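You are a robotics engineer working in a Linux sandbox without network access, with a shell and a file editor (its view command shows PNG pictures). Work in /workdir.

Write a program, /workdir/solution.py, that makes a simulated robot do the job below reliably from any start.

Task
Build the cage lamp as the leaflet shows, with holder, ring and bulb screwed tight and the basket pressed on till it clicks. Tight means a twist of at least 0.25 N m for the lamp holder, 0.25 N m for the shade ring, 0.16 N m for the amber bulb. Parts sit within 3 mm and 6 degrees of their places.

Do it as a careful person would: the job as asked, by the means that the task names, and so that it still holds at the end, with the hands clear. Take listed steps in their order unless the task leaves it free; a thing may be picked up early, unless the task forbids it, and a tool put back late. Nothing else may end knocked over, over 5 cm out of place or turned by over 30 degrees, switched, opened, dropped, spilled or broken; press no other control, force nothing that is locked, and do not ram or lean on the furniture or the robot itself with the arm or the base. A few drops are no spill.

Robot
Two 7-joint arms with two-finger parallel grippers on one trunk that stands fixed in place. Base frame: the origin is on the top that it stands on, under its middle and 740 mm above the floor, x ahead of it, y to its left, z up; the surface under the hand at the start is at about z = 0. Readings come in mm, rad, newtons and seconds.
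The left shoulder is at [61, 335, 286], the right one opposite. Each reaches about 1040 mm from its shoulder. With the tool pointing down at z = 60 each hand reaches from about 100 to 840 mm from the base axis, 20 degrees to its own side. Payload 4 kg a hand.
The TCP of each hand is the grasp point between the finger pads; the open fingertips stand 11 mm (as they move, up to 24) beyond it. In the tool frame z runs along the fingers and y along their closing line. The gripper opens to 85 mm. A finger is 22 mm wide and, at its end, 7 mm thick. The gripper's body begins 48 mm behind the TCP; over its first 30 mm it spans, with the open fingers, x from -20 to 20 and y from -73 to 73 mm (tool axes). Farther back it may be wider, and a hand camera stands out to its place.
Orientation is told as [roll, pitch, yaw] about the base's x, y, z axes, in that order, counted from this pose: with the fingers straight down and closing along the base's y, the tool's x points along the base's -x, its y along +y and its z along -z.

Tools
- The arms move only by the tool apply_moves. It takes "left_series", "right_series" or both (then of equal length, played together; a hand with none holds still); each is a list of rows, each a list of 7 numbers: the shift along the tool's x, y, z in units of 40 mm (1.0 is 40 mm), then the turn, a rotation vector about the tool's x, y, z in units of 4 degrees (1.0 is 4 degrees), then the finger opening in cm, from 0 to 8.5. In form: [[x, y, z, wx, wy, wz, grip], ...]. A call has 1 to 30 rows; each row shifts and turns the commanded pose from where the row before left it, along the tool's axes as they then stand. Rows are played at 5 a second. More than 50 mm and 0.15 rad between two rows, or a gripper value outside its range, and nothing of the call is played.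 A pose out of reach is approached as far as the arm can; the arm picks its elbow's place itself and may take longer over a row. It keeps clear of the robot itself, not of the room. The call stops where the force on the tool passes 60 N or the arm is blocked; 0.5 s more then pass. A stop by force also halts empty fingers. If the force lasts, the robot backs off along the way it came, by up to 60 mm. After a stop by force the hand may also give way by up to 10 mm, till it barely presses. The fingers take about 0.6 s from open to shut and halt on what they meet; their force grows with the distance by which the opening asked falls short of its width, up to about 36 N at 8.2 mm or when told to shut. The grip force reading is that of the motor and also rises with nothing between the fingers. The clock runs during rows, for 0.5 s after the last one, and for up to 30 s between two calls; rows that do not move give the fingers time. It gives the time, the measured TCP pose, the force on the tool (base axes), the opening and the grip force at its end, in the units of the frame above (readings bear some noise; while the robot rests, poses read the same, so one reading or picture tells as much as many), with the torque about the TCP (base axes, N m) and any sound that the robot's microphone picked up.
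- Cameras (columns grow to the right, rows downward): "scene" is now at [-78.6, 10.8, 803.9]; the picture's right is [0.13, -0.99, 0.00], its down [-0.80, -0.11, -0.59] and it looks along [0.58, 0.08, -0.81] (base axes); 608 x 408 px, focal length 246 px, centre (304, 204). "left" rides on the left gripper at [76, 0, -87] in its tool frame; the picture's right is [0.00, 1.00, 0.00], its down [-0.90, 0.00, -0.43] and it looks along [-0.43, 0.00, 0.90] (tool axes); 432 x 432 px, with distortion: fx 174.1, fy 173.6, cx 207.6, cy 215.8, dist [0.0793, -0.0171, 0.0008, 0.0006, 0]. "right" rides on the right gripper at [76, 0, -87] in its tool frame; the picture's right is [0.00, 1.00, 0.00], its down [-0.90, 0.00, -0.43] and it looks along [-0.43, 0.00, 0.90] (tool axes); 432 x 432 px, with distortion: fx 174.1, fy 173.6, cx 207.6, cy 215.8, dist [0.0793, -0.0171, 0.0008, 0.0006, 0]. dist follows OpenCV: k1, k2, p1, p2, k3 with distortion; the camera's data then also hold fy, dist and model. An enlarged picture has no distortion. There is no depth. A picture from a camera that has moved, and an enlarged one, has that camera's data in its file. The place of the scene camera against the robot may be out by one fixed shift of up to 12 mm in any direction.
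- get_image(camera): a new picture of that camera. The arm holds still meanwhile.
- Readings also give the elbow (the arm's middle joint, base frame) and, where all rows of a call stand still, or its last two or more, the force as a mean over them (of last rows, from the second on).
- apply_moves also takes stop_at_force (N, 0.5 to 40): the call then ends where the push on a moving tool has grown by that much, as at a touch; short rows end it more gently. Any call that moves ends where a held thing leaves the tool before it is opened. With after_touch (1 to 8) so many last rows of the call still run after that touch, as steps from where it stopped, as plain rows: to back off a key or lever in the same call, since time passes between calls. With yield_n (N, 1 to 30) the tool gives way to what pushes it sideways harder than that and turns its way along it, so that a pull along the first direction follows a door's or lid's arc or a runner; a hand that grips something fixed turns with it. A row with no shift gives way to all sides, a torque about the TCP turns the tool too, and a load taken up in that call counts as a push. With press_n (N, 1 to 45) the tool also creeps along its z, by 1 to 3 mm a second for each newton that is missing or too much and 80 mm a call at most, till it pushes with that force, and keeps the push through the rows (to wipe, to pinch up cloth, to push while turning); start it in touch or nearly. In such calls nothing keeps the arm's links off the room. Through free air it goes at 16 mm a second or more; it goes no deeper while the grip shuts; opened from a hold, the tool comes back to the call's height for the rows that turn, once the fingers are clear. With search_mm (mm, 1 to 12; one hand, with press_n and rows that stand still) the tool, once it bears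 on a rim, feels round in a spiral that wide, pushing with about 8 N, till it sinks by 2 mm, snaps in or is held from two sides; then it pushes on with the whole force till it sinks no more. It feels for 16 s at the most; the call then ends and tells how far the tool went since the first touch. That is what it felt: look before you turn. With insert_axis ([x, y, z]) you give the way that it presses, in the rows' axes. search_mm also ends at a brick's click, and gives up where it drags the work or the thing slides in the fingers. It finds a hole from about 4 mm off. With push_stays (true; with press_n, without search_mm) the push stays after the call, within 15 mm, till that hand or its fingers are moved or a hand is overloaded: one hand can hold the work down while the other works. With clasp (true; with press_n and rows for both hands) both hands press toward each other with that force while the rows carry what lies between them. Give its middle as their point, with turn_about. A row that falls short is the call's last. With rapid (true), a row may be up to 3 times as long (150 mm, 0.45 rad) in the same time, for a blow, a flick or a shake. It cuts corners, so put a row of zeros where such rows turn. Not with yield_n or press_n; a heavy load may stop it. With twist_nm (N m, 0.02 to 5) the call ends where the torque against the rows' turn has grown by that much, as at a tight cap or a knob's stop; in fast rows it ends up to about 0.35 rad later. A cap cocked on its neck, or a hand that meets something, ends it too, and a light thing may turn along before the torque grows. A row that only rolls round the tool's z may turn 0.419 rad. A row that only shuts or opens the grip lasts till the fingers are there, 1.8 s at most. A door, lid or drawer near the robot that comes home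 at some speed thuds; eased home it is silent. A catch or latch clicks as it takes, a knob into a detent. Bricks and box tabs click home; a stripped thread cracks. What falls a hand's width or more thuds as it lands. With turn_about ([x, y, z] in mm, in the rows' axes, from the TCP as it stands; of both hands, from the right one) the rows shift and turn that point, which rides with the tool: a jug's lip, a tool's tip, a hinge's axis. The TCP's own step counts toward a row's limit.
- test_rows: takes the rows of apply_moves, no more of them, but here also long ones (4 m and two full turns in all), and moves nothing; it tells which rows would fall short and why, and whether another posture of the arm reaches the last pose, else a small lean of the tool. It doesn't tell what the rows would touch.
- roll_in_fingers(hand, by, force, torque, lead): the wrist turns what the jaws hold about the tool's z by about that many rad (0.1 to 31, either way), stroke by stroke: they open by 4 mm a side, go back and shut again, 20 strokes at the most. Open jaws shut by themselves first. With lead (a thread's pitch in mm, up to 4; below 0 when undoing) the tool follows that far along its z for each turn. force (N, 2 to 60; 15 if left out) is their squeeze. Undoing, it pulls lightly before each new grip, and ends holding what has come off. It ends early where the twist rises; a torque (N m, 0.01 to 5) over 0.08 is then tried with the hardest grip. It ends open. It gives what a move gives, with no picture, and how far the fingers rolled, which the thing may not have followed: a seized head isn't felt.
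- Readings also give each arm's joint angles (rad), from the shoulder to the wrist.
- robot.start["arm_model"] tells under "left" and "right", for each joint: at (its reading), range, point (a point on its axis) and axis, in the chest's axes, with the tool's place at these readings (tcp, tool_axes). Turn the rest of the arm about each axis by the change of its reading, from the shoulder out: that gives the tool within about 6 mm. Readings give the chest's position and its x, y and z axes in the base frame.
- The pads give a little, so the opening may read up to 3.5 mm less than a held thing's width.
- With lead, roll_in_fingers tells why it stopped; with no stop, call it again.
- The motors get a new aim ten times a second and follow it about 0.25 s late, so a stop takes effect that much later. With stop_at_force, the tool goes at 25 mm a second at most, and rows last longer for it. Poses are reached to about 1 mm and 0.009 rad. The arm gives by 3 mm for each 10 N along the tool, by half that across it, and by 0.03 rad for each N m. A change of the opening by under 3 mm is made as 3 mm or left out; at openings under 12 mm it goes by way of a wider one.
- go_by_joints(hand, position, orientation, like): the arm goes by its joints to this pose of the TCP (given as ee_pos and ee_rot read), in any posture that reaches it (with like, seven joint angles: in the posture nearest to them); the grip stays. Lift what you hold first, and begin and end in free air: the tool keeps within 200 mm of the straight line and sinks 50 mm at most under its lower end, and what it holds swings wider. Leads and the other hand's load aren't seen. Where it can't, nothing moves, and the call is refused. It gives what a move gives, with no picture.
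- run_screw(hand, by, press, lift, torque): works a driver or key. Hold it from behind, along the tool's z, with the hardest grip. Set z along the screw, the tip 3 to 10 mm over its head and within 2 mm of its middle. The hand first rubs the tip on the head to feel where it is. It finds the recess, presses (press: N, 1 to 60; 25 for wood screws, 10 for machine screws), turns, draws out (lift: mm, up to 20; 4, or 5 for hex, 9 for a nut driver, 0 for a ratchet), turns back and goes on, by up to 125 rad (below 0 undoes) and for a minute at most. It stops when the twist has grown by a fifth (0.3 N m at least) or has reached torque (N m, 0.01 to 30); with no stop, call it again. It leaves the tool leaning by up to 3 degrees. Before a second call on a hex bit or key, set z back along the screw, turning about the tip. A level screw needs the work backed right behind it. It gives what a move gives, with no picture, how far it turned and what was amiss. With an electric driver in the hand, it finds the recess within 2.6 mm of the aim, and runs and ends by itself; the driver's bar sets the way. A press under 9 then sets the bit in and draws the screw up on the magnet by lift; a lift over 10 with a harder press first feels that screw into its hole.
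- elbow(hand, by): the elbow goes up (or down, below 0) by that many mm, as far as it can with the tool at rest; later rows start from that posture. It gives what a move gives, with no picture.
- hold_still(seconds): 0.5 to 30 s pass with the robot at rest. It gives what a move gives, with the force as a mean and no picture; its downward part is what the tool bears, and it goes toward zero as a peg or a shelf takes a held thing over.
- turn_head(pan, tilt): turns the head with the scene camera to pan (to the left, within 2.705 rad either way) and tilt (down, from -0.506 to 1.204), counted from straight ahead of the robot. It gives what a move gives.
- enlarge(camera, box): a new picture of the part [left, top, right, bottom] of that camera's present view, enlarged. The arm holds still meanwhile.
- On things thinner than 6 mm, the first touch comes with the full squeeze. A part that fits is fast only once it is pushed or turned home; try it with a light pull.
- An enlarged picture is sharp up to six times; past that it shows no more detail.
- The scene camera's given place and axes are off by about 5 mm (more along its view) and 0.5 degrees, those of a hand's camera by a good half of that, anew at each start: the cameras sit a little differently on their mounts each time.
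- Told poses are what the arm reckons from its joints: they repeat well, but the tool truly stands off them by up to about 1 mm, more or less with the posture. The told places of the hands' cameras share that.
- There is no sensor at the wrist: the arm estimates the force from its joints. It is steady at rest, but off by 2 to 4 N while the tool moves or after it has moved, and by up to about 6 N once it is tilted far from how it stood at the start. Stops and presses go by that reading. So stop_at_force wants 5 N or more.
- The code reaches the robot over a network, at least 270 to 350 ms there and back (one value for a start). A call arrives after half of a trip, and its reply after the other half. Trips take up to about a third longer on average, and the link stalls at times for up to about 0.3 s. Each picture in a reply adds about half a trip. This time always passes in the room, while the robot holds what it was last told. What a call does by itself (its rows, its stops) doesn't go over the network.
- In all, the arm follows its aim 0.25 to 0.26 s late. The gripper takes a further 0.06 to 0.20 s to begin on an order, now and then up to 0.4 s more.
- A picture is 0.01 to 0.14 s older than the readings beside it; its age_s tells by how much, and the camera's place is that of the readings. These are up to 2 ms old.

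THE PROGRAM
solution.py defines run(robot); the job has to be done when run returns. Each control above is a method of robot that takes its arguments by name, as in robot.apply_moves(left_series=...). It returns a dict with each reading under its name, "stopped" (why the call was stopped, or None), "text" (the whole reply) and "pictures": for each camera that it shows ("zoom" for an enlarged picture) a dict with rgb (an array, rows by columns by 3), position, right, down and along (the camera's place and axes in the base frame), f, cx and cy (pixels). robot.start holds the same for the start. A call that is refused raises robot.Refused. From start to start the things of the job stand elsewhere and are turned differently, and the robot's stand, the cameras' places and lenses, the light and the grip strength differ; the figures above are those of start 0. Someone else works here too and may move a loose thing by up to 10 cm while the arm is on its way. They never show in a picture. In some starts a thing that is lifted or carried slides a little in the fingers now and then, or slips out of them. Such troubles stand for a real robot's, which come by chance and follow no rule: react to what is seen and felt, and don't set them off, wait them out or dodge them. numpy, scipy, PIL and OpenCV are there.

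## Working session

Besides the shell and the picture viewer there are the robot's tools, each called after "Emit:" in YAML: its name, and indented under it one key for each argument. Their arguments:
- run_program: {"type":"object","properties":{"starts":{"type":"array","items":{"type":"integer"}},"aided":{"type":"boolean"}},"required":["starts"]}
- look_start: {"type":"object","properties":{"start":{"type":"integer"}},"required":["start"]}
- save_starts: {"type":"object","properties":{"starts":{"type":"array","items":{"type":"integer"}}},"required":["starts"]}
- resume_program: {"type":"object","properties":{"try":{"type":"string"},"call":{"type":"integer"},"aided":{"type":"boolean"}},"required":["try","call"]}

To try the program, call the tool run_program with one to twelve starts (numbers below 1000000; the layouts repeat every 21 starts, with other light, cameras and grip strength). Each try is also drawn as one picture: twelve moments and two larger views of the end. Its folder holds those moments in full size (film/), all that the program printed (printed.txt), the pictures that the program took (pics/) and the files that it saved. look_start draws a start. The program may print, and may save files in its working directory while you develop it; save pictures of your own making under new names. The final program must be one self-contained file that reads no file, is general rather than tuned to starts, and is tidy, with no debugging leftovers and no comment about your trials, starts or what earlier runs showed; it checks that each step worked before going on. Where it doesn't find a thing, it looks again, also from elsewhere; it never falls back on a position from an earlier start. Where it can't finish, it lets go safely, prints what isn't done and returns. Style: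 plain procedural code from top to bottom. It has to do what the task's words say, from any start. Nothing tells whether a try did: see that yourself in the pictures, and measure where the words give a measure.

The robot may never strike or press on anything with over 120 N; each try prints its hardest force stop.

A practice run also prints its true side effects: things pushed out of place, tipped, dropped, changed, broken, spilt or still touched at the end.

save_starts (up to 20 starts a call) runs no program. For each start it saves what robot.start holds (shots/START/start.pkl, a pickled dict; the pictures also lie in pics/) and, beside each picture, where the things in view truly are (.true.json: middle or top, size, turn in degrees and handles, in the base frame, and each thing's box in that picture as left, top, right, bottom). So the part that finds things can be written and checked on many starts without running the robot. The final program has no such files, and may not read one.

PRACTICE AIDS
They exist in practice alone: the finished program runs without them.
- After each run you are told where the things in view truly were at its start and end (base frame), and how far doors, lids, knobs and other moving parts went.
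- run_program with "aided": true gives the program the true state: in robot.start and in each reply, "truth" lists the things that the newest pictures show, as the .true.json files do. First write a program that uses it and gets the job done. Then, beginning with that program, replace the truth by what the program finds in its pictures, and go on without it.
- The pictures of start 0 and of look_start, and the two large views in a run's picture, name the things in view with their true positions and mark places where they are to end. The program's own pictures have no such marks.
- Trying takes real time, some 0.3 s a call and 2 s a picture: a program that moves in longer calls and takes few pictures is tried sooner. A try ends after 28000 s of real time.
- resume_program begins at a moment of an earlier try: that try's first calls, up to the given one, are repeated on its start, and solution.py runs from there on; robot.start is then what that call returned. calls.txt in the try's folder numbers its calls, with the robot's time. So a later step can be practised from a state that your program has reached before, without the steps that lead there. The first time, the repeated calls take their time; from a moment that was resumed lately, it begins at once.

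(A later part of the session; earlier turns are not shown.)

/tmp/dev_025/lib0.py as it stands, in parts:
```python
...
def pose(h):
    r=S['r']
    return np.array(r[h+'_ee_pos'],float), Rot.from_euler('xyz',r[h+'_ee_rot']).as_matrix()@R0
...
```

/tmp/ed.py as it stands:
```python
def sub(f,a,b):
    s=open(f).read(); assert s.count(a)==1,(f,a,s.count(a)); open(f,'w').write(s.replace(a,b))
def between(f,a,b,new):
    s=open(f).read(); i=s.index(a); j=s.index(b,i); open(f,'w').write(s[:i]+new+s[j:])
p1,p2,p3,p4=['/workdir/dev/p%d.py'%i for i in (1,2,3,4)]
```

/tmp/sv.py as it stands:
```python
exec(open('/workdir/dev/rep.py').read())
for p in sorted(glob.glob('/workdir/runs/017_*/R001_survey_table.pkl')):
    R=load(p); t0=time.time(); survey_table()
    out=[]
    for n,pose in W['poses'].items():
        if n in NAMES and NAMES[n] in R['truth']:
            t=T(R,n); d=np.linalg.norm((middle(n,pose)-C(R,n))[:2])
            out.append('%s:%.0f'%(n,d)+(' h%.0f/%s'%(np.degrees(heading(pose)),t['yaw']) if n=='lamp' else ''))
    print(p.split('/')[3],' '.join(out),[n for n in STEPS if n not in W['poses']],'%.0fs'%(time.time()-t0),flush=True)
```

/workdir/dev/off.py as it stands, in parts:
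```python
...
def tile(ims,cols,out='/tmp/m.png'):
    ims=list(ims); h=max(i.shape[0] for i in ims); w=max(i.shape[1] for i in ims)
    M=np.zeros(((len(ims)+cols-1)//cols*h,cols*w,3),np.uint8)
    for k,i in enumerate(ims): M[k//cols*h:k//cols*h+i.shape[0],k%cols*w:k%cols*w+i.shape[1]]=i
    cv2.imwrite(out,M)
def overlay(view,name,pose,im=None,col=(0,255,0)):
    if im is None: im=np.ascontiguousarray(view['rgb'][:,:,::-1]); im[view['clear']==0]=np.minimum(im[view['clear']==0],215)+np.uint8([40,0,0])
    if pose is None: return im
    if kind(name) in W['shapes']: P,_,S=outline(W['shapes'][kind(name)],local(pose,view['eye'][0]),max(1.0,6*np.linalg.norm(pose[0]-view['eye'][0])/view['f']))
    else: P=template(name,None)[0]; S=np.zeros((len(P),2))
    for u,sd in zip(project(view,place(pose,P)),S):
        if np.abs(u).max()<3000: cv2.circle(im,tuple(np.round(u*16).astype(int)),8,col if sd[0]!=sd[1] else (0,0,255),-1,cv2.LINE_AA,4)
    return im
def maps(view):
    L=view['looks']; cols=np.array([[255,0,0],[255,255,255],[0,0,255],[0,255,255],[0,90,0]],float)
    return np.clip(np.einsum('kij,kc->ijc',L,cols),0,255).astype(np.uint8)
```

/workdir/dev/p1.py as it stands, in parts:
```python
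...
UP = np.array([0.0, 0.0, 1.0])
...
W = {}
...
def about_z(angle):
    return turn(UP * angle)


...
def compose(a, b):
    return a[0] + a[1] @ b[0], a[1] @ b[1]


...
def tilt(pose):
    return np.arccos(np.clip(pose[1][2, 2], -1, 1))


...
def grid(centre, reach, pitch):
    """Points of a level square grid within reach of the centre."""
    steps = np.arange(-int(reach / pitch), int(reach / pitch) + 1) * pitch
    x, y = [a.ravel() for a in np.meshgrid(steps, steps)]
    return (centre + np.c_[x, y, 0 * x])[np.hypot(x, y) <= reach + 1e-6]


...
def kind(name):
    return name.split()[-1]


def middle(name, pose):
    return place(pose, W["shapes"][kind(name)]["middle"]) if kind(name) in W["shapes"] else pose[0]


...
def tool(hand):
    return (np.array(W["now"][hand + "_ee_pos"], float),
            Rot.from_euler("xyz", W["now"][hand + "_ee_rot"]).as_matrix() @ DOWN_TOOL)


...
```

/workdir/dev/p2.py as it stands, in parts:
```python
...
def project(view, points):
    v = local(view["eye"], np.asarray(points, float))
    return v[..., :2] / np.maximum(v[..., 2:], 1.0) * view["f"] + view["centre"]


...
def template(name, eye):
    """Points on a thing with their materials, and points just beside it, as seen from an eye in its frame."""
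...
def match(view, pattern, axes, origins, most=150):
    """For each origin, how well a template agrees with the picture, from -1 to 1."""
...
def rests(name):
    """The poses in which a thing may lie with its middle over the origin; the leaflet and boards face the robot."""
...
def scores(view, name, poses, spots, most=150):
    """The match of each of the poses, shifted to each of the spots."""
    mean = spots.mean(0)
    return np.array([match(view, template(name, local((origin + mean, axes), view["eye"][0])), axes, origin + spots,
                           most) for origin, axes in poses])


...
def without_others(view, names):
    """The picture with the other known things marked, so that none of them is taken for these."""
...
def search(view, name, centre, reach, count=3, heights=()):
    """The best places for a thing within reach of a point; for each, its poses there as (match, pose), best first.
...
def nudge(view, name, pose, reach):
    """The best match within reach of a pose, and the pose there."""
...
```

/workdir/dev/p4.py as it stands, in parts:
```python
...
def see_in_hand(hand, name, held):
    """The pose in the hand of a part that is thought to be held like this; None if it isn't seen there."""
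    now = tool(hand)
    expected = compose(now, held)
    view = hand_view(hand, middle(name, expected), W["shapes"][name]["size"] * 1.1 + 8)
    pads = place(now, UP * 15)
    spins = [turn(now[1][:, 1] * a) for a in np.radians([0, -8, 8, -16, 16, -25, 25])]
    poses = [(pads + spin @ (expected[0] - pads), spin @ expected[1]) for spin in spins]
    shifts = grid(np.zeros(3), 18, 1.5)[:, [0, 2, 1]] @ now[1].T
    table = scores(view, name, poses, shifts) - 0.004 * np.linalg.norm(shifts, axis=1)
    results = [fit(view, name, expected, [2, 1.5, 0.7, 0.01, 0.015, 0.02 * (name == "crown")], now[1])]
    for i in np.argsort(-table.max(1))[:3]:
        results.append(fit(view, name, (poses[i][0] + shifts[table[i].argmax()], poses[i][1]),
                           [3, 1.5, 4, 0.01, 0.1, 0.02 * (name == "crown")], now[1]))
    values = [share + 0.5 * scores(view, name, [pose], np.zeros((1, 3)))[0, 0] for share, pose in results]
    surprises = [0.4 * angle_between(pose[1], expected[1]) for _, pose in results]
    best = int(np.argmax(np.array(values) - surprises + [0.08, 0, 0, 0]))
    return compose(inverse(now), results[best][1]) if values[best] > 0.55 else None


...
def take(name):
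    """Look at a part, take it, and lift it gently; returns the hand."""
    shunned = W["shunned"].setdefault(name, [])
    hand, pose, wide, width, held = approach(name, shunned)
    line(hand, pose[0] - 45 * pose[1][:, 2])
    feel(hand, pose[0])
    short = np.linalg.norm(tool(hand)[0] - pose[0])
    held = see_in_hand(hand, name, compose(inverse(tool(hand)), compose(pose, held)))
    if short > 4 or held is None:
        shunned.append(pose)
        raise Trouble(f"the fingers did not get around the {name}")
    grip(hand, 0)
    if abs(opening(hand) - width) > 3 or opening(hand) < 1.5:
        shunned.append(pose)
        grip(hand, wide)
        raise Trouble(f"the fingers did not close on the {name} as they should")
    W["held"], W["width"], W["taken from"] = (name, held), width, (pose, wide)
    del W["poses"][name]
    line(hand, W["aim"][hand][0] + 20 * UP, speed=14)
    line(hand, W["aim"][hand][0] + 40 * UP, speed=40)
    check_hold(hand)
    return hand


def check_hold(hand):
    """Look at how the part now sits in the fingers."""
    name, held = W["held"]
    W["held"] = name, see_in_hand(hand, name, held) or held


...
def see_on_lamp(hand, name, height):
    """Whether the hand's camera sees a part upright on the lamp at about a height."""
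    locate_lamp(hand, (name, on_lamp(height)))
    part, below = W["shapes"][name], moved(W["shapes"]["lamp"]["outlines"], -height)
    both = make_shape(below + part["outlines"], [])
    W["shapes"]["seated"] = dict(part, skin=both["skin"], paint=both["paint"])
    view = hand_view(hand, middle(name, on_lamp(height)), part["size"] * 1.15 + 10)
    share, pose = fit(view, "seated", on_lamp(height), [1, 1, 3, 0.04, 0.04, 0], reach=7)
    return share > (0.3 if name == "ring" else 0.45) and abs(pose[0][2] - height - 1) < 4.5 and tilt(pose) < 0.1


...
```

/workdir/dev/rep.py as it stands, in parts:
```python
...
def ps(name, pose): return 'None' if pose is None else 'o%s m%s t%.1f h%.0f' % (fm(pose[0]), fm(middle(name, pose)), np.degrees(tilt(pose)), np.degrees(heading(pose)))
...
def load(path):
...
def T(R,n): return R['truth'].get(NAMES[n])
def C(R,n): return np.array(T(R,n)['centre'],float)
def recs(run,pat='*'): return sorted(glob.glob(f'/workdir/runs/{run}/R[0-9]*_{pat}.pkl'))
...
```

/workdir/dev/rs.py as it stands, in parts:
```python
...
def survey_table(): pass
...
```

```bash
cd /workdir && for k in 128/R021 132/R039 135/R045 143/R034 143/R038 133/R074; do grep -h "${k#*/}_" runs/025_start${k%/*}/log.txt | cut -c1-220; done; sed -n '/> mount bulb/,/> screw bulb/p' runs/025_start139/log.txt | grep -vE "^  [0-9]+ t|^> (plan|measure)" | cut -c1-230
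```

```text
= see_in_hand right cup R021_see_in_hand was [0.1, 0.4, 23.4] now None d0.0 world None TRUE cup [589.0, -184.0, 21.0] y90.0 t0
= see_in_hand right crown R039_see_in_hand was [0.3, -88.2, 55.9] now None d0.0 world None TRUE crown [497.0, -238.0, 30.0] y95.0 t0
= see_in_hand left ring R045_see_in_hand was [-0.1, -0.4, 22.3] now None d0.0 world None TRUE ring [622.0, 313.0, 16.0] y-27.0 t0
= see_in_hand right holder R034_see_in_hand was [23.7, -0.7, 52.2] now None d0.0 world None TRUE holder [862.0, -190.0, 89.0] y5.0 t0
= see_in_hand right holder R038_see_in_hand was [0.3, 0.0, 57.8] now [2.0, 0.2, 57.6] d0.7 world o[440.7, -33.8, 130.0] m[440.4, -34.1, 159.1] t0.7 h42 TRUE holder [440.0, -34.0, 158.0] y-104.0 t0
= see_in_hand left bulb R074_see_in_hand was [-64.9, 0.1, 26.8] now None d0.0 world None TRUE bulb [472.0, 48.0, 228.0] y96.0 t3
> mount bulb call 373
> take bulb call 373
= plan_take bulb  left [650.5, 331.7, 43.7] z[-0.0, 0.0, -1.0] w65 lean75
= measure bulb False  1.24 o[604.0, 317.9, 38.2] m[652.9, 324.6, 34.1] t94.8 h-172
= locate left bulb R056_locate True o[604.0, 317.9, 38.2] m[652.9, 324.6, 34.1] t94.8 h-172 TRUE bulb [652.0, 324.0, 32.0] y-76.0 t95
= plan_take bulb  left [673.4, 327.4, 48.5] z[-0.08, -0.01, -1.0] w65 lean90
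= see_in_hand left bulb R057_see_in_hand was [-69.3, 0.1, 16.1] now [-68.9, -0.1, 16.2] d0.1 world o[604.3, 318.1, 38.0] m[653.1, 324.8, 33.7] t94.9 h-172 TRUE bulb [652.0, 324.0, 32.0] y-76.0 t95
= see_in_hand left bulb R058_see_in_hand was [-68.9, -0.1, 16.2] now [-69.9, -0.5, 17.0] d0.3 world o[603.4, 317.7, 98.1] m[652.3, 324.7, 93.9] t94.9 h-173 TRUE bulb [651.0, 324.0, 92.0] y-75.0 t95
> put_on left call 385
= see_in_hand left bulb R059_see_in_hand was [-69.9, -0.5, 17.0] now [-69.4, -0.1, 17.0] d0.0 world o[506.2, 16.2, 179.7] m[506.0, 16.4, 229.2] t0.3 h-113 TRUE bulb [505.0, 15.0, 228.0] y101.0 t0
!! locate_lamp the lamp is not where it stood
= locate_lamp left R060_locate_lamp None TRUE lamp [507.0, 16.0, 45.0] y84.0 t0
!! put_on the lamp is not where it stood
> get_clear call 392
> set_down left call 393
!! 395 go_by_joints REFUSED the robot refused a call (it found no way there; nothing moved)
> take bulb call 400
= plan_take bulb  left [425.4, -180.0, 42.2] z[0.5, 0.0, -0.87] w65 lean60
= locate left bulb R061_locate False o[500.0, -179.8, 32.7] m[450.5, -179.9, 32.6] t90.0 h63 TRUE bulb [452.0, -180.0, 31.0] y90.0 t90
> seek bulb call 402
= plan_take bulb  right [438.4, -180.0, 36.7] z[-0.5, 0.0, -0.87] w65 lean60
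= measure bulb False  0.69 o[364.0, -179.5, 31.6] m[413.5, -179.7, 31.6] t90.0 h180
= locate right bulb R062_locate True o[364.0, -179.5, 31.6] m[413.5, -179.7, 31.6] t90.0 h180 TRUE bulb [452.0, -180.0, 31.0] y90.0 t90
= plan_take bulb  right [438.5, -179.7, 41.2] z[-0.5, 0.0, -0.87] w65 lean60
= see_in_hand right bulb R063_see_in_hand was [-60.0, -0.2, 45.1] now [-60.3, -0.1, 45.0] d0.3 world o[363.9, -179.6, 31.8] m[413.4, -179.8, 31.5] t90.3 h164 TRUE bulb [452.0, -180.0, 31.0] y90.0 t90
= see_in_hand right bulb R064_see_in_hand was [-60.3, -0.1, 45.0] now [-60.1, 0.8, 45.4] d0.1 world o[363.9, -180.5, 92.5] m[413.4, -180.7, 92.1] t90.5 h169 TRUE bulb [452.0, -180.0, 91.0] y90.0 t90
> put_on right call 428
= see_in_hand right bulb R065_see_in_hand was [-60.1, 0.8, 45.4] now None d0.0 world None TRUE bulb [508.0, 16.0, 267.0] y108.0 t179
= locate_lamp right R066_locate_lamp o[505.7, 16.9, 0.0] m[505.7, 16.9, 87.2] t0.0 h82 TRUE lamp [507.0, 16.0, 45.0] y84.0 t0
= see_in_hand right bulb R067_see_in_hand was [-60.1, 0.8, 45.4] now None d0.0 world None TRUE bulb [506.0, 17.0, 261.0] y108.0 t178
= locate_lamp right R068_locate_lamp o[505.7, 16.6, 0.0] m[505.7, 16.6, 87.2] t0.0 h82 TRUE lamp [507.0, 16.0, 45.0] y84.0 t0
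= see_in_hand right bulb R069_see_in_hand was [-60.1, 0.8, 45.4] now None d0.0 world None TRUE bulb [507.0, 17.0, 262.0] y108.0 t178
= locate_lamp right R070_locate_lamp o[505.6, 17.0, 0.0] m[505.6, 17.0, 87.2] t0.0 h82 TRUE lamp [507.0, 16.0, 45.0] y84.0 t0
= see_in_hand right bulb R071_see_in_hand was [-60.1, 0.8, 45.4] now None d0.0 world None TRUE bulb [506.0, 17.0, 262.0] y108.0 t178
= locate_lamp right R072_locate_lamp o[505.8, 16.9, 0.0] m[505.8, 16.9, 87.2] t0.0 h82 TRUE lamp [507.0, 16.0, 45.0] y84.0 t0
= see_in_hand right bulb R073_see_in_hand was [-60.1, 0.8, 45.4] now None d0.0 world None TRUE bulb [508.0, 17.0, 262.0] y108.0 t178
!! locate_lamp the lamp is not where it stood
= locate_lamp right R074_locate_lamp None TRUE lamp [507.0, 16.0, 45.0] y84.0 t0
!! put_on the lamp is not where it stood
> get_clear call 460
> set_down right call 461
> take bulb call 467
= plan_take bulb  right [483.8, -244.8, 39.8] z[-0.35, 0.62, -0.71] w65 lean45
= measure bulb False  0.97 o[515.5, -297.9, 21.5] m[491.3, -255.8, 31.1] t78.8 h120
= locate right bulb R075_locate True o[515.5, -297.9, 21.5] m[491.3, -255.8, 31.1] t78.8 h120 TRUE bulb [490.0, -254.0, 30.0] y14.0 t79
= plan_take bulb  right [480.0, -236.1, 45.4] z[0.16, -0.28, -0.95] w65 lean60
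= measure bulb False  1.27 o[514.2, -295.4, 21.7] m[490.0, -253.2, 30.7] t79.5 h120
= locate right bulb R076_locate True o[514.2, -295.4, 21.7] m[490.0, -253.2, 30.7] t79.5 h120 TRUE bulb [490.0, -254.0, 30.0] y14.0 t79
= plan_take bulb  right [478.6, -233.4, 44.7] z[0.17, -0.29, -0.94] w65 lean60
= see_in_hand right bulb R077_see_in_hand was [59.2, 0.4, 45.4] now [59.7, 0.7, 44.9] d0.2 world o[514.1, -295.8, 22.3] m[489.9, -253.6, 31.4] t79.4 h-60 TRUE bulb [490.0, -254.0, 30.0] y14.0 t79
= see_in_hand right bulb R078_see_in_hand was [59.7, 0.7, 44.9] now [59.7, 0.3, 45.0] d0.2 world o[514.2, -295.8, 82.2] m[490.1, -253.5, 91.2] t79.5 h-60 TRUE bulb [490.0, -254.0, 89.0] y15.0 t79
> put_on right call 482
= see_in_hand right bulb R079_see_in_hand was [59.7, 0.3, 45.0] now [60.3, 0.1, 45.1] d0.2 world o[506.0, 16.3, 178.5] m[506.2, 16.2, 228.0] t0.2 h-68 TRUE bulb [505.0, 18.0, 228.0] y-34.0 t0
= locate_lamp right R080_locate_lamp o[506.1, 15.1, 0.0] m[506.1, 15.1, 87.2] t0.0 h82 TRUE lamp [507.0, 16.0, 45.0] y84.0 t0
= put_on 65.0 underside 129.2
= locate_lamp right  o[506.6, 16.2, 0.0] m[506.6, 16.2, 87.2] t0.0 h82 TRUE lamp [507.0, 16.0, 45.0] y84.0 t0
= see_on_lamp right bulb 129.5 R081_see_on_lamp True 0.72 o[508.8, 15.4, 129.2] m[507.5, 15.5, 178.6] t1.5 h82 TRUE bulb [507.0, 16.0, 179.0] y-34.0 t0 TRUE lamp [507.0, 16.0, 45.0] y84.0 t0
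> screw bulb call 496
```

```bash
cd /workdir && export OMP_NUM_THREADS=1 OPENBLAS_NUM_THREADS=1 && cat > /tmp/a9.py <<'EOF'
exec(open('/workdir/dev/rep.py').read()); ims=[]
_fit=fit
def fit(v,n,*a,**k):
    o=_fit(v,n,*a,**k); FS.append('%.2f/%.2f'%(o[0],scores(v,n,[o[1]],np.zeros((1,3)))[0,0])); return o
for k in ('143/R034','143/R038','133/R074','143/R033'):
    FS=[]; R=load(glob.glob('/workdir/runs/025_start%s_*'%k)[0]); h,n,held=R['args']; o=see_in_hand(h,n,held); v=VIEWS[-1]; print(k,FS)
    ims+=[overlay(v,n,compose(tool(h),o or held)),maps(v)]
tile([cv2.resize(i,(330,330),interpolation=cv2.INTER_AREA) for i in ims],4)
EOF
python3 /tmp/a9.py
```

```text
143/R034 ['0.49/0.12', '0.25/0.25', '0.20/0.13', '0.45/0.11']
143/R038 ['0.41/0.04', '0.28/0.27', '0.20/0.23', '0.17/0.22']
133/R074 ['0.30/0.15', '0.25/0.50', '0.19/0.65', '0.22/0.49']
143/R033 ['0.54/0.20', '0.20/0.23', '0.54/0.20', '0.20/0.13']
```

View /tmp/m.png

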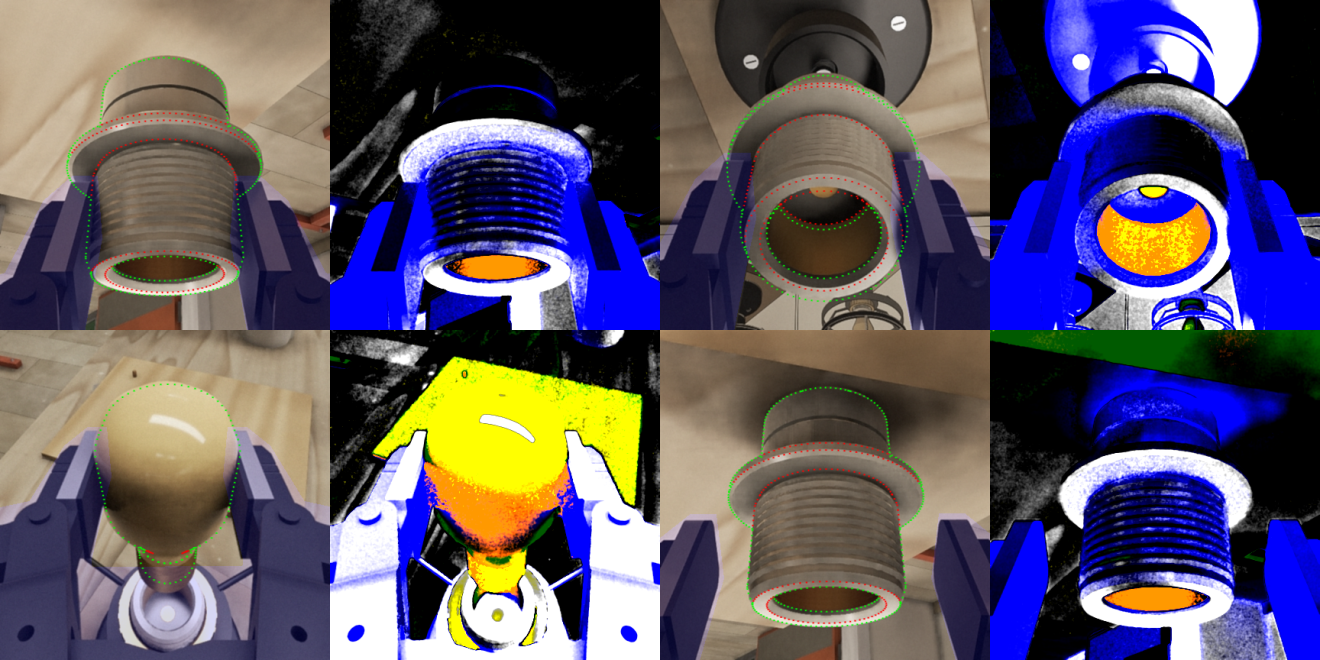

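```bash
cd /workdir && export OMP_NUM_THREADS=1 OPENBLAS_NUM_THREADS=1 && cat > /tmp/a9.py <<'EOF'
exec(open('/workdir/dev/rep.py').read()); ims=[]
_fit=fit
def fit(v,n,*a,**k):
    o=_fit(v,n,*a,**k); FS.append((o[0],scores(v,n,[o[1]],np.zeros((1,3)))[0,0])); return o
res={}
for f in recs(sys.argv[1],'see_in_hand'):
    FS=[]; R=load(f); h,n,held=R['args']
    if not T(R,n): continue
    o=see_in_hand(h,n,held); e=np.linalg.norm(middle(n,compose(tool(h),held))-C(R,n))
    b=max(FS,key=lambda s:s[0]+.5*s[1])
    res.setdefault((n,e<8),[]).append((round(float(b[0]+.5*b[1]),2),'%.2f/%.2f'%FS[0],'' if e<8 else 'e%.0f'%e))
for k in sorted(res): print(k,' '.join('%.2f[%s]%s'%r for r in sorted(res[k])[:9]),len(res[k]))
EOF
python3 /tmp/a9.py '02[256]_*'
```

```text
('basket', np.True_) 0.97[0.61/0.64] 0.98[0.68/0.57] 0.99[0.62/0.71] 0.99[0.65/0.65] 1.01[0.66/0.65] 1.02[0.68/0.68] 1.04[0.67/0.69] 1.04[0.68/0.73] 1.05[0.68/0.73] 36
('bulb', np.False_) 0.36[0.35/0.03]e33 0.37[0.34/0.02]e33 0.38[0.37/0.03]e32 0.40[0.37/0.04]e33 0.45[0.42/0.06]e38 0.60[0.49/0.21]e39 0.68[0.52/0.32]e39 1.23[0.36/0.84]e9 8
('bulb', np.True_) 0.51[0.30/0.15] 0.57[0.53/0.08] 0.58[0.55/0.07] 0.58[0.56/0.05] 0.60[0.53/0.15] 0.67[0.53/0.26] 0.69[0.54/0.29] 0.71[0.59/0.22] 0.72[0.49/0.33] 69
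('crown', np.False_) 0.19[0.08/0.02]e63 1
('crown', np.True_) 0.94[0.66/0.55] 1.00[0.67/0.66] 1.00[0.70/0.55] 1.05[0.72/0.60] 1.06[0.73/0.64] 1.08[0.70/0.76] 1.08[0.73/0.67] 1.08[0.74/0.62] 1.08[0.74/0.68] 43
('cup', np.False_) 0.19[0.07/-0.21]e60 0.36[0.13/-0.19]e51 1.08[0.51/0.55]e9 3
('cup', np.True_) 0.89[0.70/0.38] 0.89[0.73/0.32] 0.94[0.73/0.43] 0.96[0.73/0.46] 0.96[0.76/0.40] 0.99[0.76/0.46] 1.00[0.72/0.56] 1.01[0.73/0.57] 1.01[0.78/0.46] 51
('holder', np.True_) 0.43[0.41/0.04] 0.47[0.47/0.01] 0.55[0.49/0.12] 0.56[0.50/0.11] 0.59[0.51/0.15] 0.65[0.54/0.20] 0.70[0.50/0.41] 0.71[0.51/0.39] 0.74[0.52/0.44] 48
('ring', np.False_) 0.28[0.16/0.01]e57 1
('ring', np.True_) 1.06[0.71/0.69] 1.09[0.73/0.71] 1.13[0.77/0.72] 1.14[0.75/0.78] 1.19[0.78/0.81] 1.21[0.80/0.82] 1.25[0.81/0.88] 1.25[0.81/0.88] 1.26[0.77/0.96] 47
('stem', np.False_) 1.28[0.28/0.34]e22 1
('stem', np.True_) 1.04[0.74/0.60] 1.05[0.73/0.65] 1.10[0.69/0.59] 1.10[0.72/0.74] 1.10[0.77/0.65] 1.11[0.78/0.65] 1.14[0.77/0.73] 1.14[0.80/0.69] 1.16[0.77/0.78] 63
```

```bash
cd /workdir && export OMP_NUM_THREADS=1 OPENBLAS_NUM_THREADS=1 && cat > /tmp/a9.py <<'EOF'
exec(open('/workdir/dev/rep.py').read()); ims=[]
_fit=fit
def fit(*a,**k):
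    global LF; LF=_fit(*a,**k); return LF
out=[]
for f in recs('025_*','locate_lamp'):
    R=load(f)
    if not R['kw'].get('doubt') or len(Q)>1 or int(f[-19:-16])%2: continue
    try: o=see_on_lamp(R['args'][0],'stem',42)
    except Trouble: continue
    out.append('%.2f'%LF[0])
print(' '.join(sorted(out)))
for k in ('131/R026',):
    R=load(glob.glob('/workdir/runs/025_start%s_*'%k)[0]); see_on_lamp(*R['args']); v=VIEWS[-1]; ims+=[overlay(v,'seated',LF[1]),maps(v)]
tile(ims,2)
EOF
python3 /tmp/a9.py
```

```text
0.05 0.05 0.06 0.06 0.06 0.07 0.08 0.08 0.08 0.08 0.08 0.09 0.10 0.10 0.10 0.10 0.10 0.11 0.12 0.12 0.12 0.12 0.12 0.12 0.12 0.12 0.13 0.13 0.13 0.13 0.14 0.14 0.14 0.14 0.14 0.15 0.15 0.15 0.15 0.15 0.16 0.16 0.16 0.16 0.17 0.17 0.17 0.17 0.17 0.18 0.18 0.19 0.19 0.19 0.19 0.20 0.20 0.20 0.20 0.20 0.21 0.21 0.21 0.23 0.23 0.23 0.24 0.24 0.25 0.25 0.26
```

View /tmp/m.png

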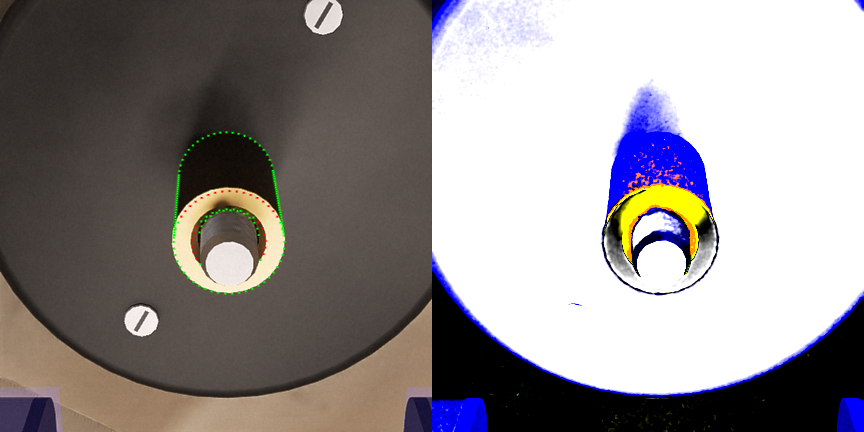

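```bash
cd /workdir && export OMP_NUM_THREADS=1 OPENBLAS_NUM_THREADS=1 && python3 - <<'EOF'
exec(open('/tmp/ed.py').read())
sub(p4,'if values[best] > 0.55 else None','if values[best] > (0.55 if best else 0.4) else None')
sub(p4,'''    return share > (0.3 if name == "ring" else 0.45) and abs(pose[0][2] - height - 1) < 4.5 and tilt(pose) < 0.1''',
'''    enough = 0.32 if name in ("stem", "ring") else 0.45  # brass mirrors the black around it and shows few edges
    return share > enough and abs(pose[0][2] - height - 1) < 4.5 and tilt(pose) < 0.1''')
sub(p4,'''    """Look at how the part now sits in the fingers."""
    name, held = W["held"]
    W["held"] = name, see_in_hand(hand, name, held) or held
''','''    """Look at how the part now sits in the fingers; tells whether that could be seen."""
    name, held = W["held"]
    seen = see_in_hand(hand, name, held)
    W["held"] = name, seen or held
    return seen is not None
''')
sub(p4,'''        check_hold(hand)
        try:
''','''        if not check_hold(hand) and lifted:
            break
        try:
''')
EOF
sed -i 's#runs/017_\*#runs/0[12][57]_*#' /tmp/sv.py; (timeout 570 python3 /tmp/sv.py > /tmp/o1.txt 2>&1 & timeout 570 python3 dev/mock.py 5 -7 12 10 16 20 17 > /tmp/o2.txt 2>&1; wait); cat /tmp/o1.txt /tmp/o2.txt
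```

```text
017_start0 lamp:6 h-65/-64.0 leaflet:6 stem board:11 bulb board:9 crown:5 basket:11 holder:3 bulb:15 ring:8 cup:5 stem:4 [] 10s
017_start1 lamp:7 h-20/-20.0 leaflet:4 stem board:9 bulb board:6 crown:5 basket:8 holder:9 bulb:7 ring:8 cup:7 stem:5 [] 9s
017_start12 lamp:1 h44/43.0 leaflet:1 stem board:4 crown:3 basket:5 holder:6 bulb:3 ring:3 cup:6 stem:3 [] 9s
017_start4 lamp:4 h-50/-50.0 leaflet:7 stem board:6 bulb board:3 crown:11 basket:3 holder:18 bulb:3 ring:4 cup:3 stem:3 [] 9s
025_start128 lamp:5 h76/76.0 leaflet:5 stem board:6 bulb board:4 crown:3 basket:7 holder:9 bulb:4 ring:9 cup:8 stem:0 [] 9s
025_start131 lamp:8 h-38/-38.0 leaflet:7 stem board:4 crown:4 basket:16 holder:9 bulb:15 ring:9 cup:10 stem:7 [] 12s
025_start132 lamp:13 h-87/93.0 leaflet:12 stem board:12 bulb board:16 crown:19 basket:16 holder:22 bulb:21 ring:9 cup:22 stem:9 [] 12s
025_start133 lamp:9 h-56/-57.0 leaflet:12 stem board:11 crown:4 basket:7 holder:3 bulb:10 ring:13 cup:2 stem:11 [] 11s
025_start135 lamp:7 h83/84.0 leaflet:8 stem board:6 crown:2 basket:14 holder:13 bulb:7 ring:12 cup:12 stem:5 [] 12s
025_start136 lamp:13 h60/-120.0 leaflet:12 stem board:14 crown:10 basket:10 holder:10 bulb:11 ring:11 cup:9 stem:12 [] 13s
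025_start137 lamp:14 h74/-106.0 leaflet:13 stem board:97 bulb board:15 crown:22 basket:16 holder:27 bulb:17 ring:17 cup:20 stem:23 [] 12s
025_start139 lamp:7 h85/84.0 leaflet:18 stem board:4 bulb board:14 crown:4 basket:8 holder:14 bulb:17 ring:8 cup:10 stem:8 [] 13s
025_start142 lamp:9 h33/34.0 leaflet:58 stem board:11 bulb board:5 crown:2 basket:4 holder:9 bulb:8 ring:6 cup:10 stem:6 [] 13s
025_start143 lamp:11 h-34/147.0 leaflet:9 stem board:18 bulb board:7 crown:9 basket:5 holder:9 bulb:12 ring:5 cup:13 stem:26 [] 13s
025_start145 lamp:13 h69/69.0 leaflet:10 stem board:17 bulb board:9 crown:13 basket:5 holder:12 bulb:6 ring:16 cup:12 stem:12 [] 13s
025_start146 lamp:6 h-45/135.0 leaflet:10 stem board:6 crown:5 basket:15 holder:2 bulb:5 ring:11 cup:5 stem:6 [] 14s
The lamp is built.
5 1 sim 622 cpu 26 stem:r0(w20,6s) cup:r0(w20,5s) holder:r0(w20,5s) crown:r0(w20,0s) ring:r30(w20,1s) -> [390, -140, 9] t0 ring:r0(w20,3s) bulb:l90(w20,3s) basket:l0(w20,1s)
The lamp is built.
7 -1 sim 640 cpu 31 stem:r45(w20,3s) -> [530, -140, 0] t0 stem:r0(w20,6s) cup:r0(w20,4s) holder:r0(w20,5s) crown:r0(w20,1s) ring:r0(w20,3s) bulb:l90(w20,5s) basket:l0(w20,1s)
The lamp is built.
12 1 sim 663 cpu 40 stem:r0(w20,8s) cup:r0(w20,4s) holder:r0(w20,7s) crown:r0(w20,1s) ring:r15(w20,3s) -> [370, -120, 9] t0 ring:r0(w20,3s) bulb:l135(w20,3s) -> [321, -91, 32] t90 bulb:l75(w20,6s) basket:l0(w20,1s)
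The lamp is built.
10 1 sim 577 cpu 32 stem:r0(w20,8s) cup:r0(w20,5s) holder:r0(w20,7s) crown:r0(w20,1s) ring:l0(w20,4s) bulb:l60(w20,5s) basket:l0(w20,1s)
The lamp is built.
16 1 sim 598 cpu 39 stem:r0(w20,9s) cup:r0(w20,5s) holder:l0(w20,8s) crown:r0(w20,1s) ring:r0(w20,4s) bulb:l60(w20,9s) basket:r0(w20,1s)
The lamp is built.
20 1 sim 656 cpu 44 stem:r30(w20,7s) -> [490, -100, 0] t0 stem:r0(w20,9s) cup:r0(w20,6s) holder:r45(w20,3s) -> [470, -100, 0] t0 holder:r0(w20,7s) crown:r0(w20,1s) ring:r0(w20,3s) bulb:r90(w20,4s) basket:l0(w20,1s)
The lamp is built.
17 1 sim 647 cpu 46 stem:r45(w20,4s) -> [550, -360, 0] t0 stem:r0(w20,7s) cup:r0(w20,6s) holder:r30(w20,9s) -> [550, -340, 0] t0 holder:r0(w20,6s) crown:r0(w20,1s) ring:r0(w20,4s) bulb:r75(w20,4s) basket:r0(w20,1s)
```

```bash
cd /workdir && export OMP_NUM_THREADS=1 OPENBLAS_NUM_THREADS=1 && for s in 137 142; do grep -E "^    (leaflet|stem board|bulb board)" runs/025_start$s/log.txt; done; cat > /tmp/a9.py <<'EOF'
exec(open('/workdir/dev/rep.py').read()); ims=[]
for s in (137,142):
    R=load(recs('025_start%d'%s,'survey_table')[0]); survey_table(); v=VIEWS[-1]; im=None
    for n in ('leaflet','stem board','bulb board'): im=overlay(v,n,W['poses'][n],im); print(n,ps(n,W['poses'][n]))
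    u=project(v,grid(np.array([480.,0,30]),520,20)); lo=np.maximum(u.min(0),0).astype(int); hi=u.max(0).astype(int)
    ims+=[cv2.resize(i[lo[1]:hi[1],lo[0]:hi[0]],(700,500),interpolation=cv2.INTER_AREA) for i in (im,maps(v))]
tile(ims,2)
EOF
python3 /tmp/a9.py
```

```text
    leaflet o[199.0, -43.0, 0.0] m[199.0, -43.0, 0.0] t0.0 h92 TRUE leaflet [186.0, -42.0, 133.0] y92.0 t0
    stem board o[400.0, -258.8, 0.0] m[400.0, -258.8, 0.0] t0.0 h98 TRUE stem board [496.0, -245.0, 11.0] y98.0 t0
    bulb board o[517.2, 300.0, 0.0] m[517.2, 300.0, 0.0] t0.0 h93 TRUE bulb board [504.0, 293.0, 14.0] y93.0 t0
    leaflet o[311.0, -273.0, 0.0] m[311.0, -273.0, 0.0] t0.0 h129 TRUE leaflet [279.0, -225.0, 133.0] y129.0 t0
    stem board o[675.0, -196.0, 0.0] m[675.0, -196.0, 0.0] t0.0 h141 TRUE stem board [686.0, -194.0, 11.0] y141.0 t0
    bulb board o[320.0, 184.0, 0.0] m[320.0, 184.0, 0.0] t0.0 h132 TRUE bulb board [325.0, 185.0, 14.0] y131.0 t0
leaflet o[199.0, -43.0, 0.0] m[199.0, -43.0, 0.0] t0.0 h92
stem board o[400.0, -258.8, 0.0] m[400.0, -258.8, 0.0] t0.0 h98
bulb board o[517.2, 300.0, 0.0] m[517.2, 300.0, 0.0] t0.0 h93
leaflet o[311.0, -273.0, 0.0] m[311.0, -273.0, 0.0] t0.0 h129
stem board o[675.0, -196.0, 0.0] m[675.0, -196.0, 0.0] t0.0 h141
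bulb board o[320.0, 184.0, 0.0] m[320.0, 184.0, 0.0] t0.0 h132
```

View /tmp/m.png

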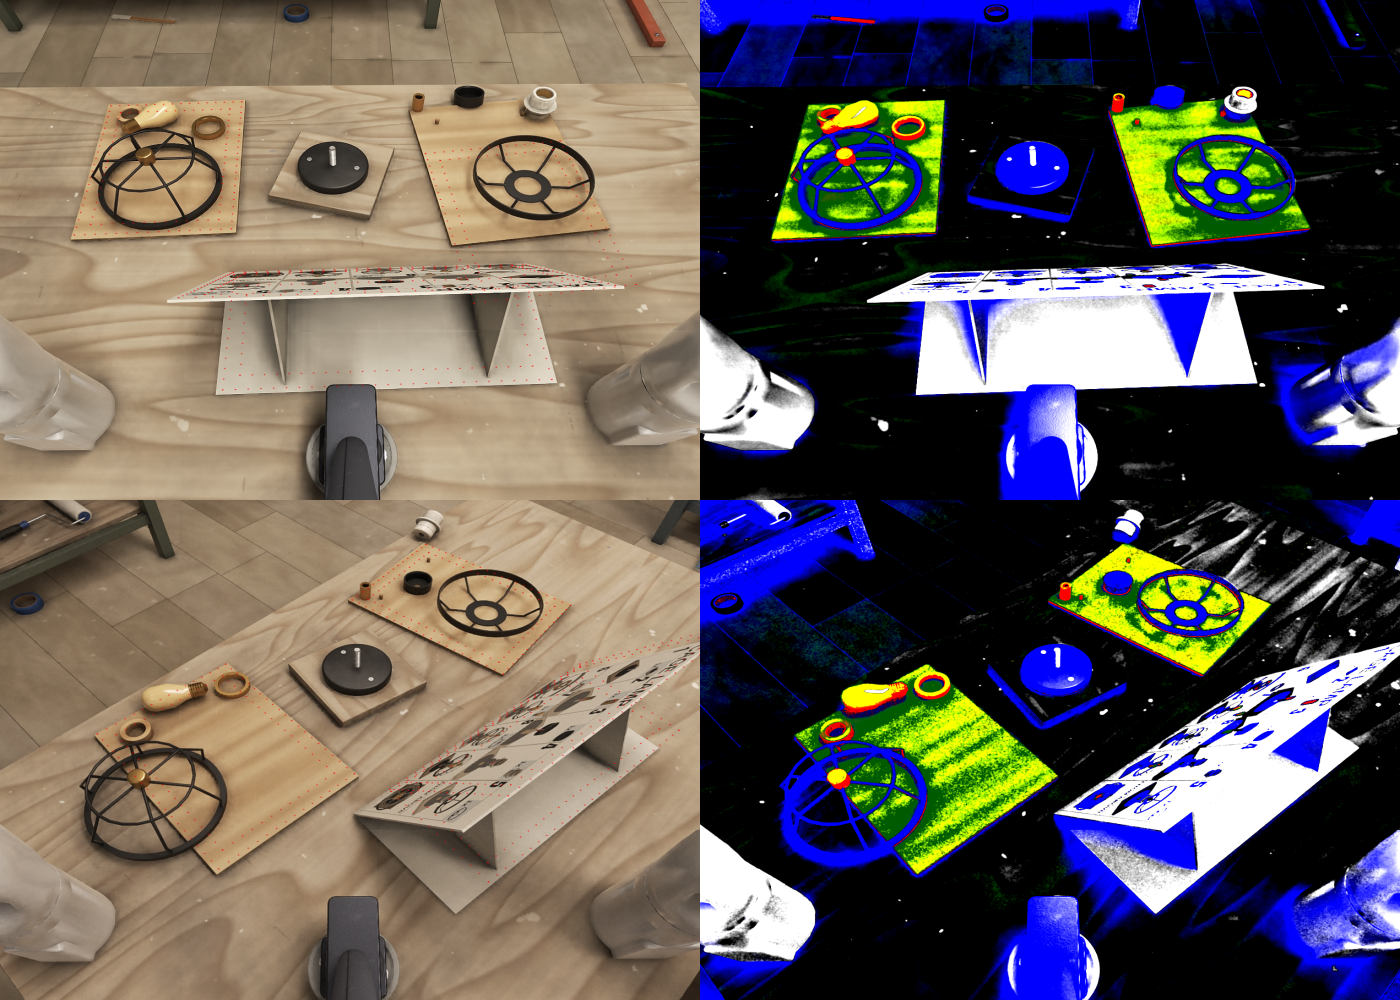

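```bash
cd /workdir && export OMP_NUM_THREADS=1 OPENBLAS_NUM_THREADS=1 && cat > /tmp/a9.py <<'EOF'
exec(open('/workdir/dev/rep.py').read()); ims=[]
for s,n in ((137,'stem board'),(142,'leaflet')):
    R=load(recs('025_start%d'%s,'survey_table')[0]); survey_table(); v=VIEWS[-1]; t=T(R,n); tp=(C(R,n)*[1,1,0],about_z(np.radians(t['yaw'])))
    print(n,'found',nudge(v,n,W['poses'][n],10)[0],'true',nudge(v,n,tp,20)[0],ps(n,nudge(v,n,tp,20)[1]))
    for m in (40,80,150): print(m,[scores(v,n,[p],np.zeros((1,3)),m)[0,0].round(2) for p in (W['poses'][n],nudge(v,n,tp,20)[1])])
    W['poses']={'lamp':W['poses']['lamp']}
    for pl in search(v,kind(n),np.array([480.,0,0]),560,5): print('  %.2f'%pl[0][0],ps(n,pl[0][1]))
EOF
python3 /tmp/a9.py
```

```text
stem board found 0.35930294289308434 true 0.7673561628601131 o[511.0, -245.0, 0.0] m[511.0, -245.0, 0.0] t0.0 h98
40 [np.float64(0.37), np.float64(0.82)]
80 [np.float64(0.37), np.float64(0.78)]
150 [np.float64(0.36), np.float64(0.78)]
  0.72 o[512.0, -244.0, 0.0] m[512.0, -244.0, 0.0] t0.0 h96
  0.72 o[516.0, 300.0, 0.0] m[516.0, 300.0, 0.0] t0.0 h96
  0.35 o[380.0, 288.0, 0.0] m[380.0, 288.0, 0.0] t0.0 h96
  0.35 o[616.0, 308.0, 0.0] m[616.0, 308.0, 0.0] t0.0 h96
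  0.23 o[480.0, -108.0, 0.0] m[480.0, -108.0, 0.0] t0.0 h108
leaflet found 0.415973866780599 true 0.6611976687113444 o[276.5, -230.0, 0.0] m[276.5, -230.0, 0.0] t0.0 h130
40 [np.float64(0.39), np.float64(0.65)]
80 [np.float64(0.37), np.float64(0.63)]
150 [np.float64(0.41), np.float64(0.68)]
  0.37 o[304.0, -276.0, 0.0] m[304.0, -276.0, 0.0] t0.0 h126
  0.34 o[404.0, -400.0, 0.0] m[404.0, -400.0, 0.0] t0.0 h126
  0.16 o[156.0, -432.0, 0.0] m[156.0, -432.0, 0.0] t0.0 h66
  0.15 o[152.0, 424.0, 0.0] m[152.0, 424.0, 0.0] t0.0 h114
  0.14 o[448.0, -272.0, 0.0] m[448.0, -272.0, 0.0] t0.0 h168
```

```bash
cd /workdir && export OMP_NUM_THREADS=1 OPENBLAS_NUM_THREADS=1 && cat > /tmp/a9.py <<'EOF'
exec(open('/workdir/dev/rep.py').read()); ims=[]
for s,n,keep in ((137,'stem board',('lamp','leaflet')),(142,'leaflet',('lamp',))):
    R=load(recs('025_start%d'%s,'survey_table')[0]); survey_table(); v=VIEWS[-1]; c=C(R,n)*[1,1,0]
    W['poses']={k:W['poses'][k] for k in keep}; name=kind(n)
    view,poses=without_others(v,(name,)),rests(name); spots=grid(np.array([480.,0,0]),560,12); spots=spots[spots[:,0]>100]
    inside, materials, _ = template(name,None)
    hint = match(view, (inside, materials, inside[:1] + UP * 5000), poses[0][1], poses[0][0] + spots, 40)
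    rough=scores(view,name,poses,spots,40).max(0); near=np.linalg.norm(spots-c,axis=1)<25; rank=np.argsort(np.argsort(-hint))
    print(n,len(spots),len(poses),'rough near',rough[near].max(),'ranks',rank[near][np.argsort(-rough[near])[:5]],'top',np.sort(rough)[::-1][:8].round(2))
EOF
python3 /tmp/a9.py
```

```text
stem board 6120 29 rough near 0.6410759329795838 ranks [1318  958 1456  938 1163] top [0.66 0.66 0.64 0.63 0.62 0.61 0.6  0.59]
leaflet 6120 29 rough near 0.43170316219329835 ranks [1310 1722 1874 1805 1659] top [0.45 0.43 0.42 0.4  0.39 0.39 0.37 0.36]
```

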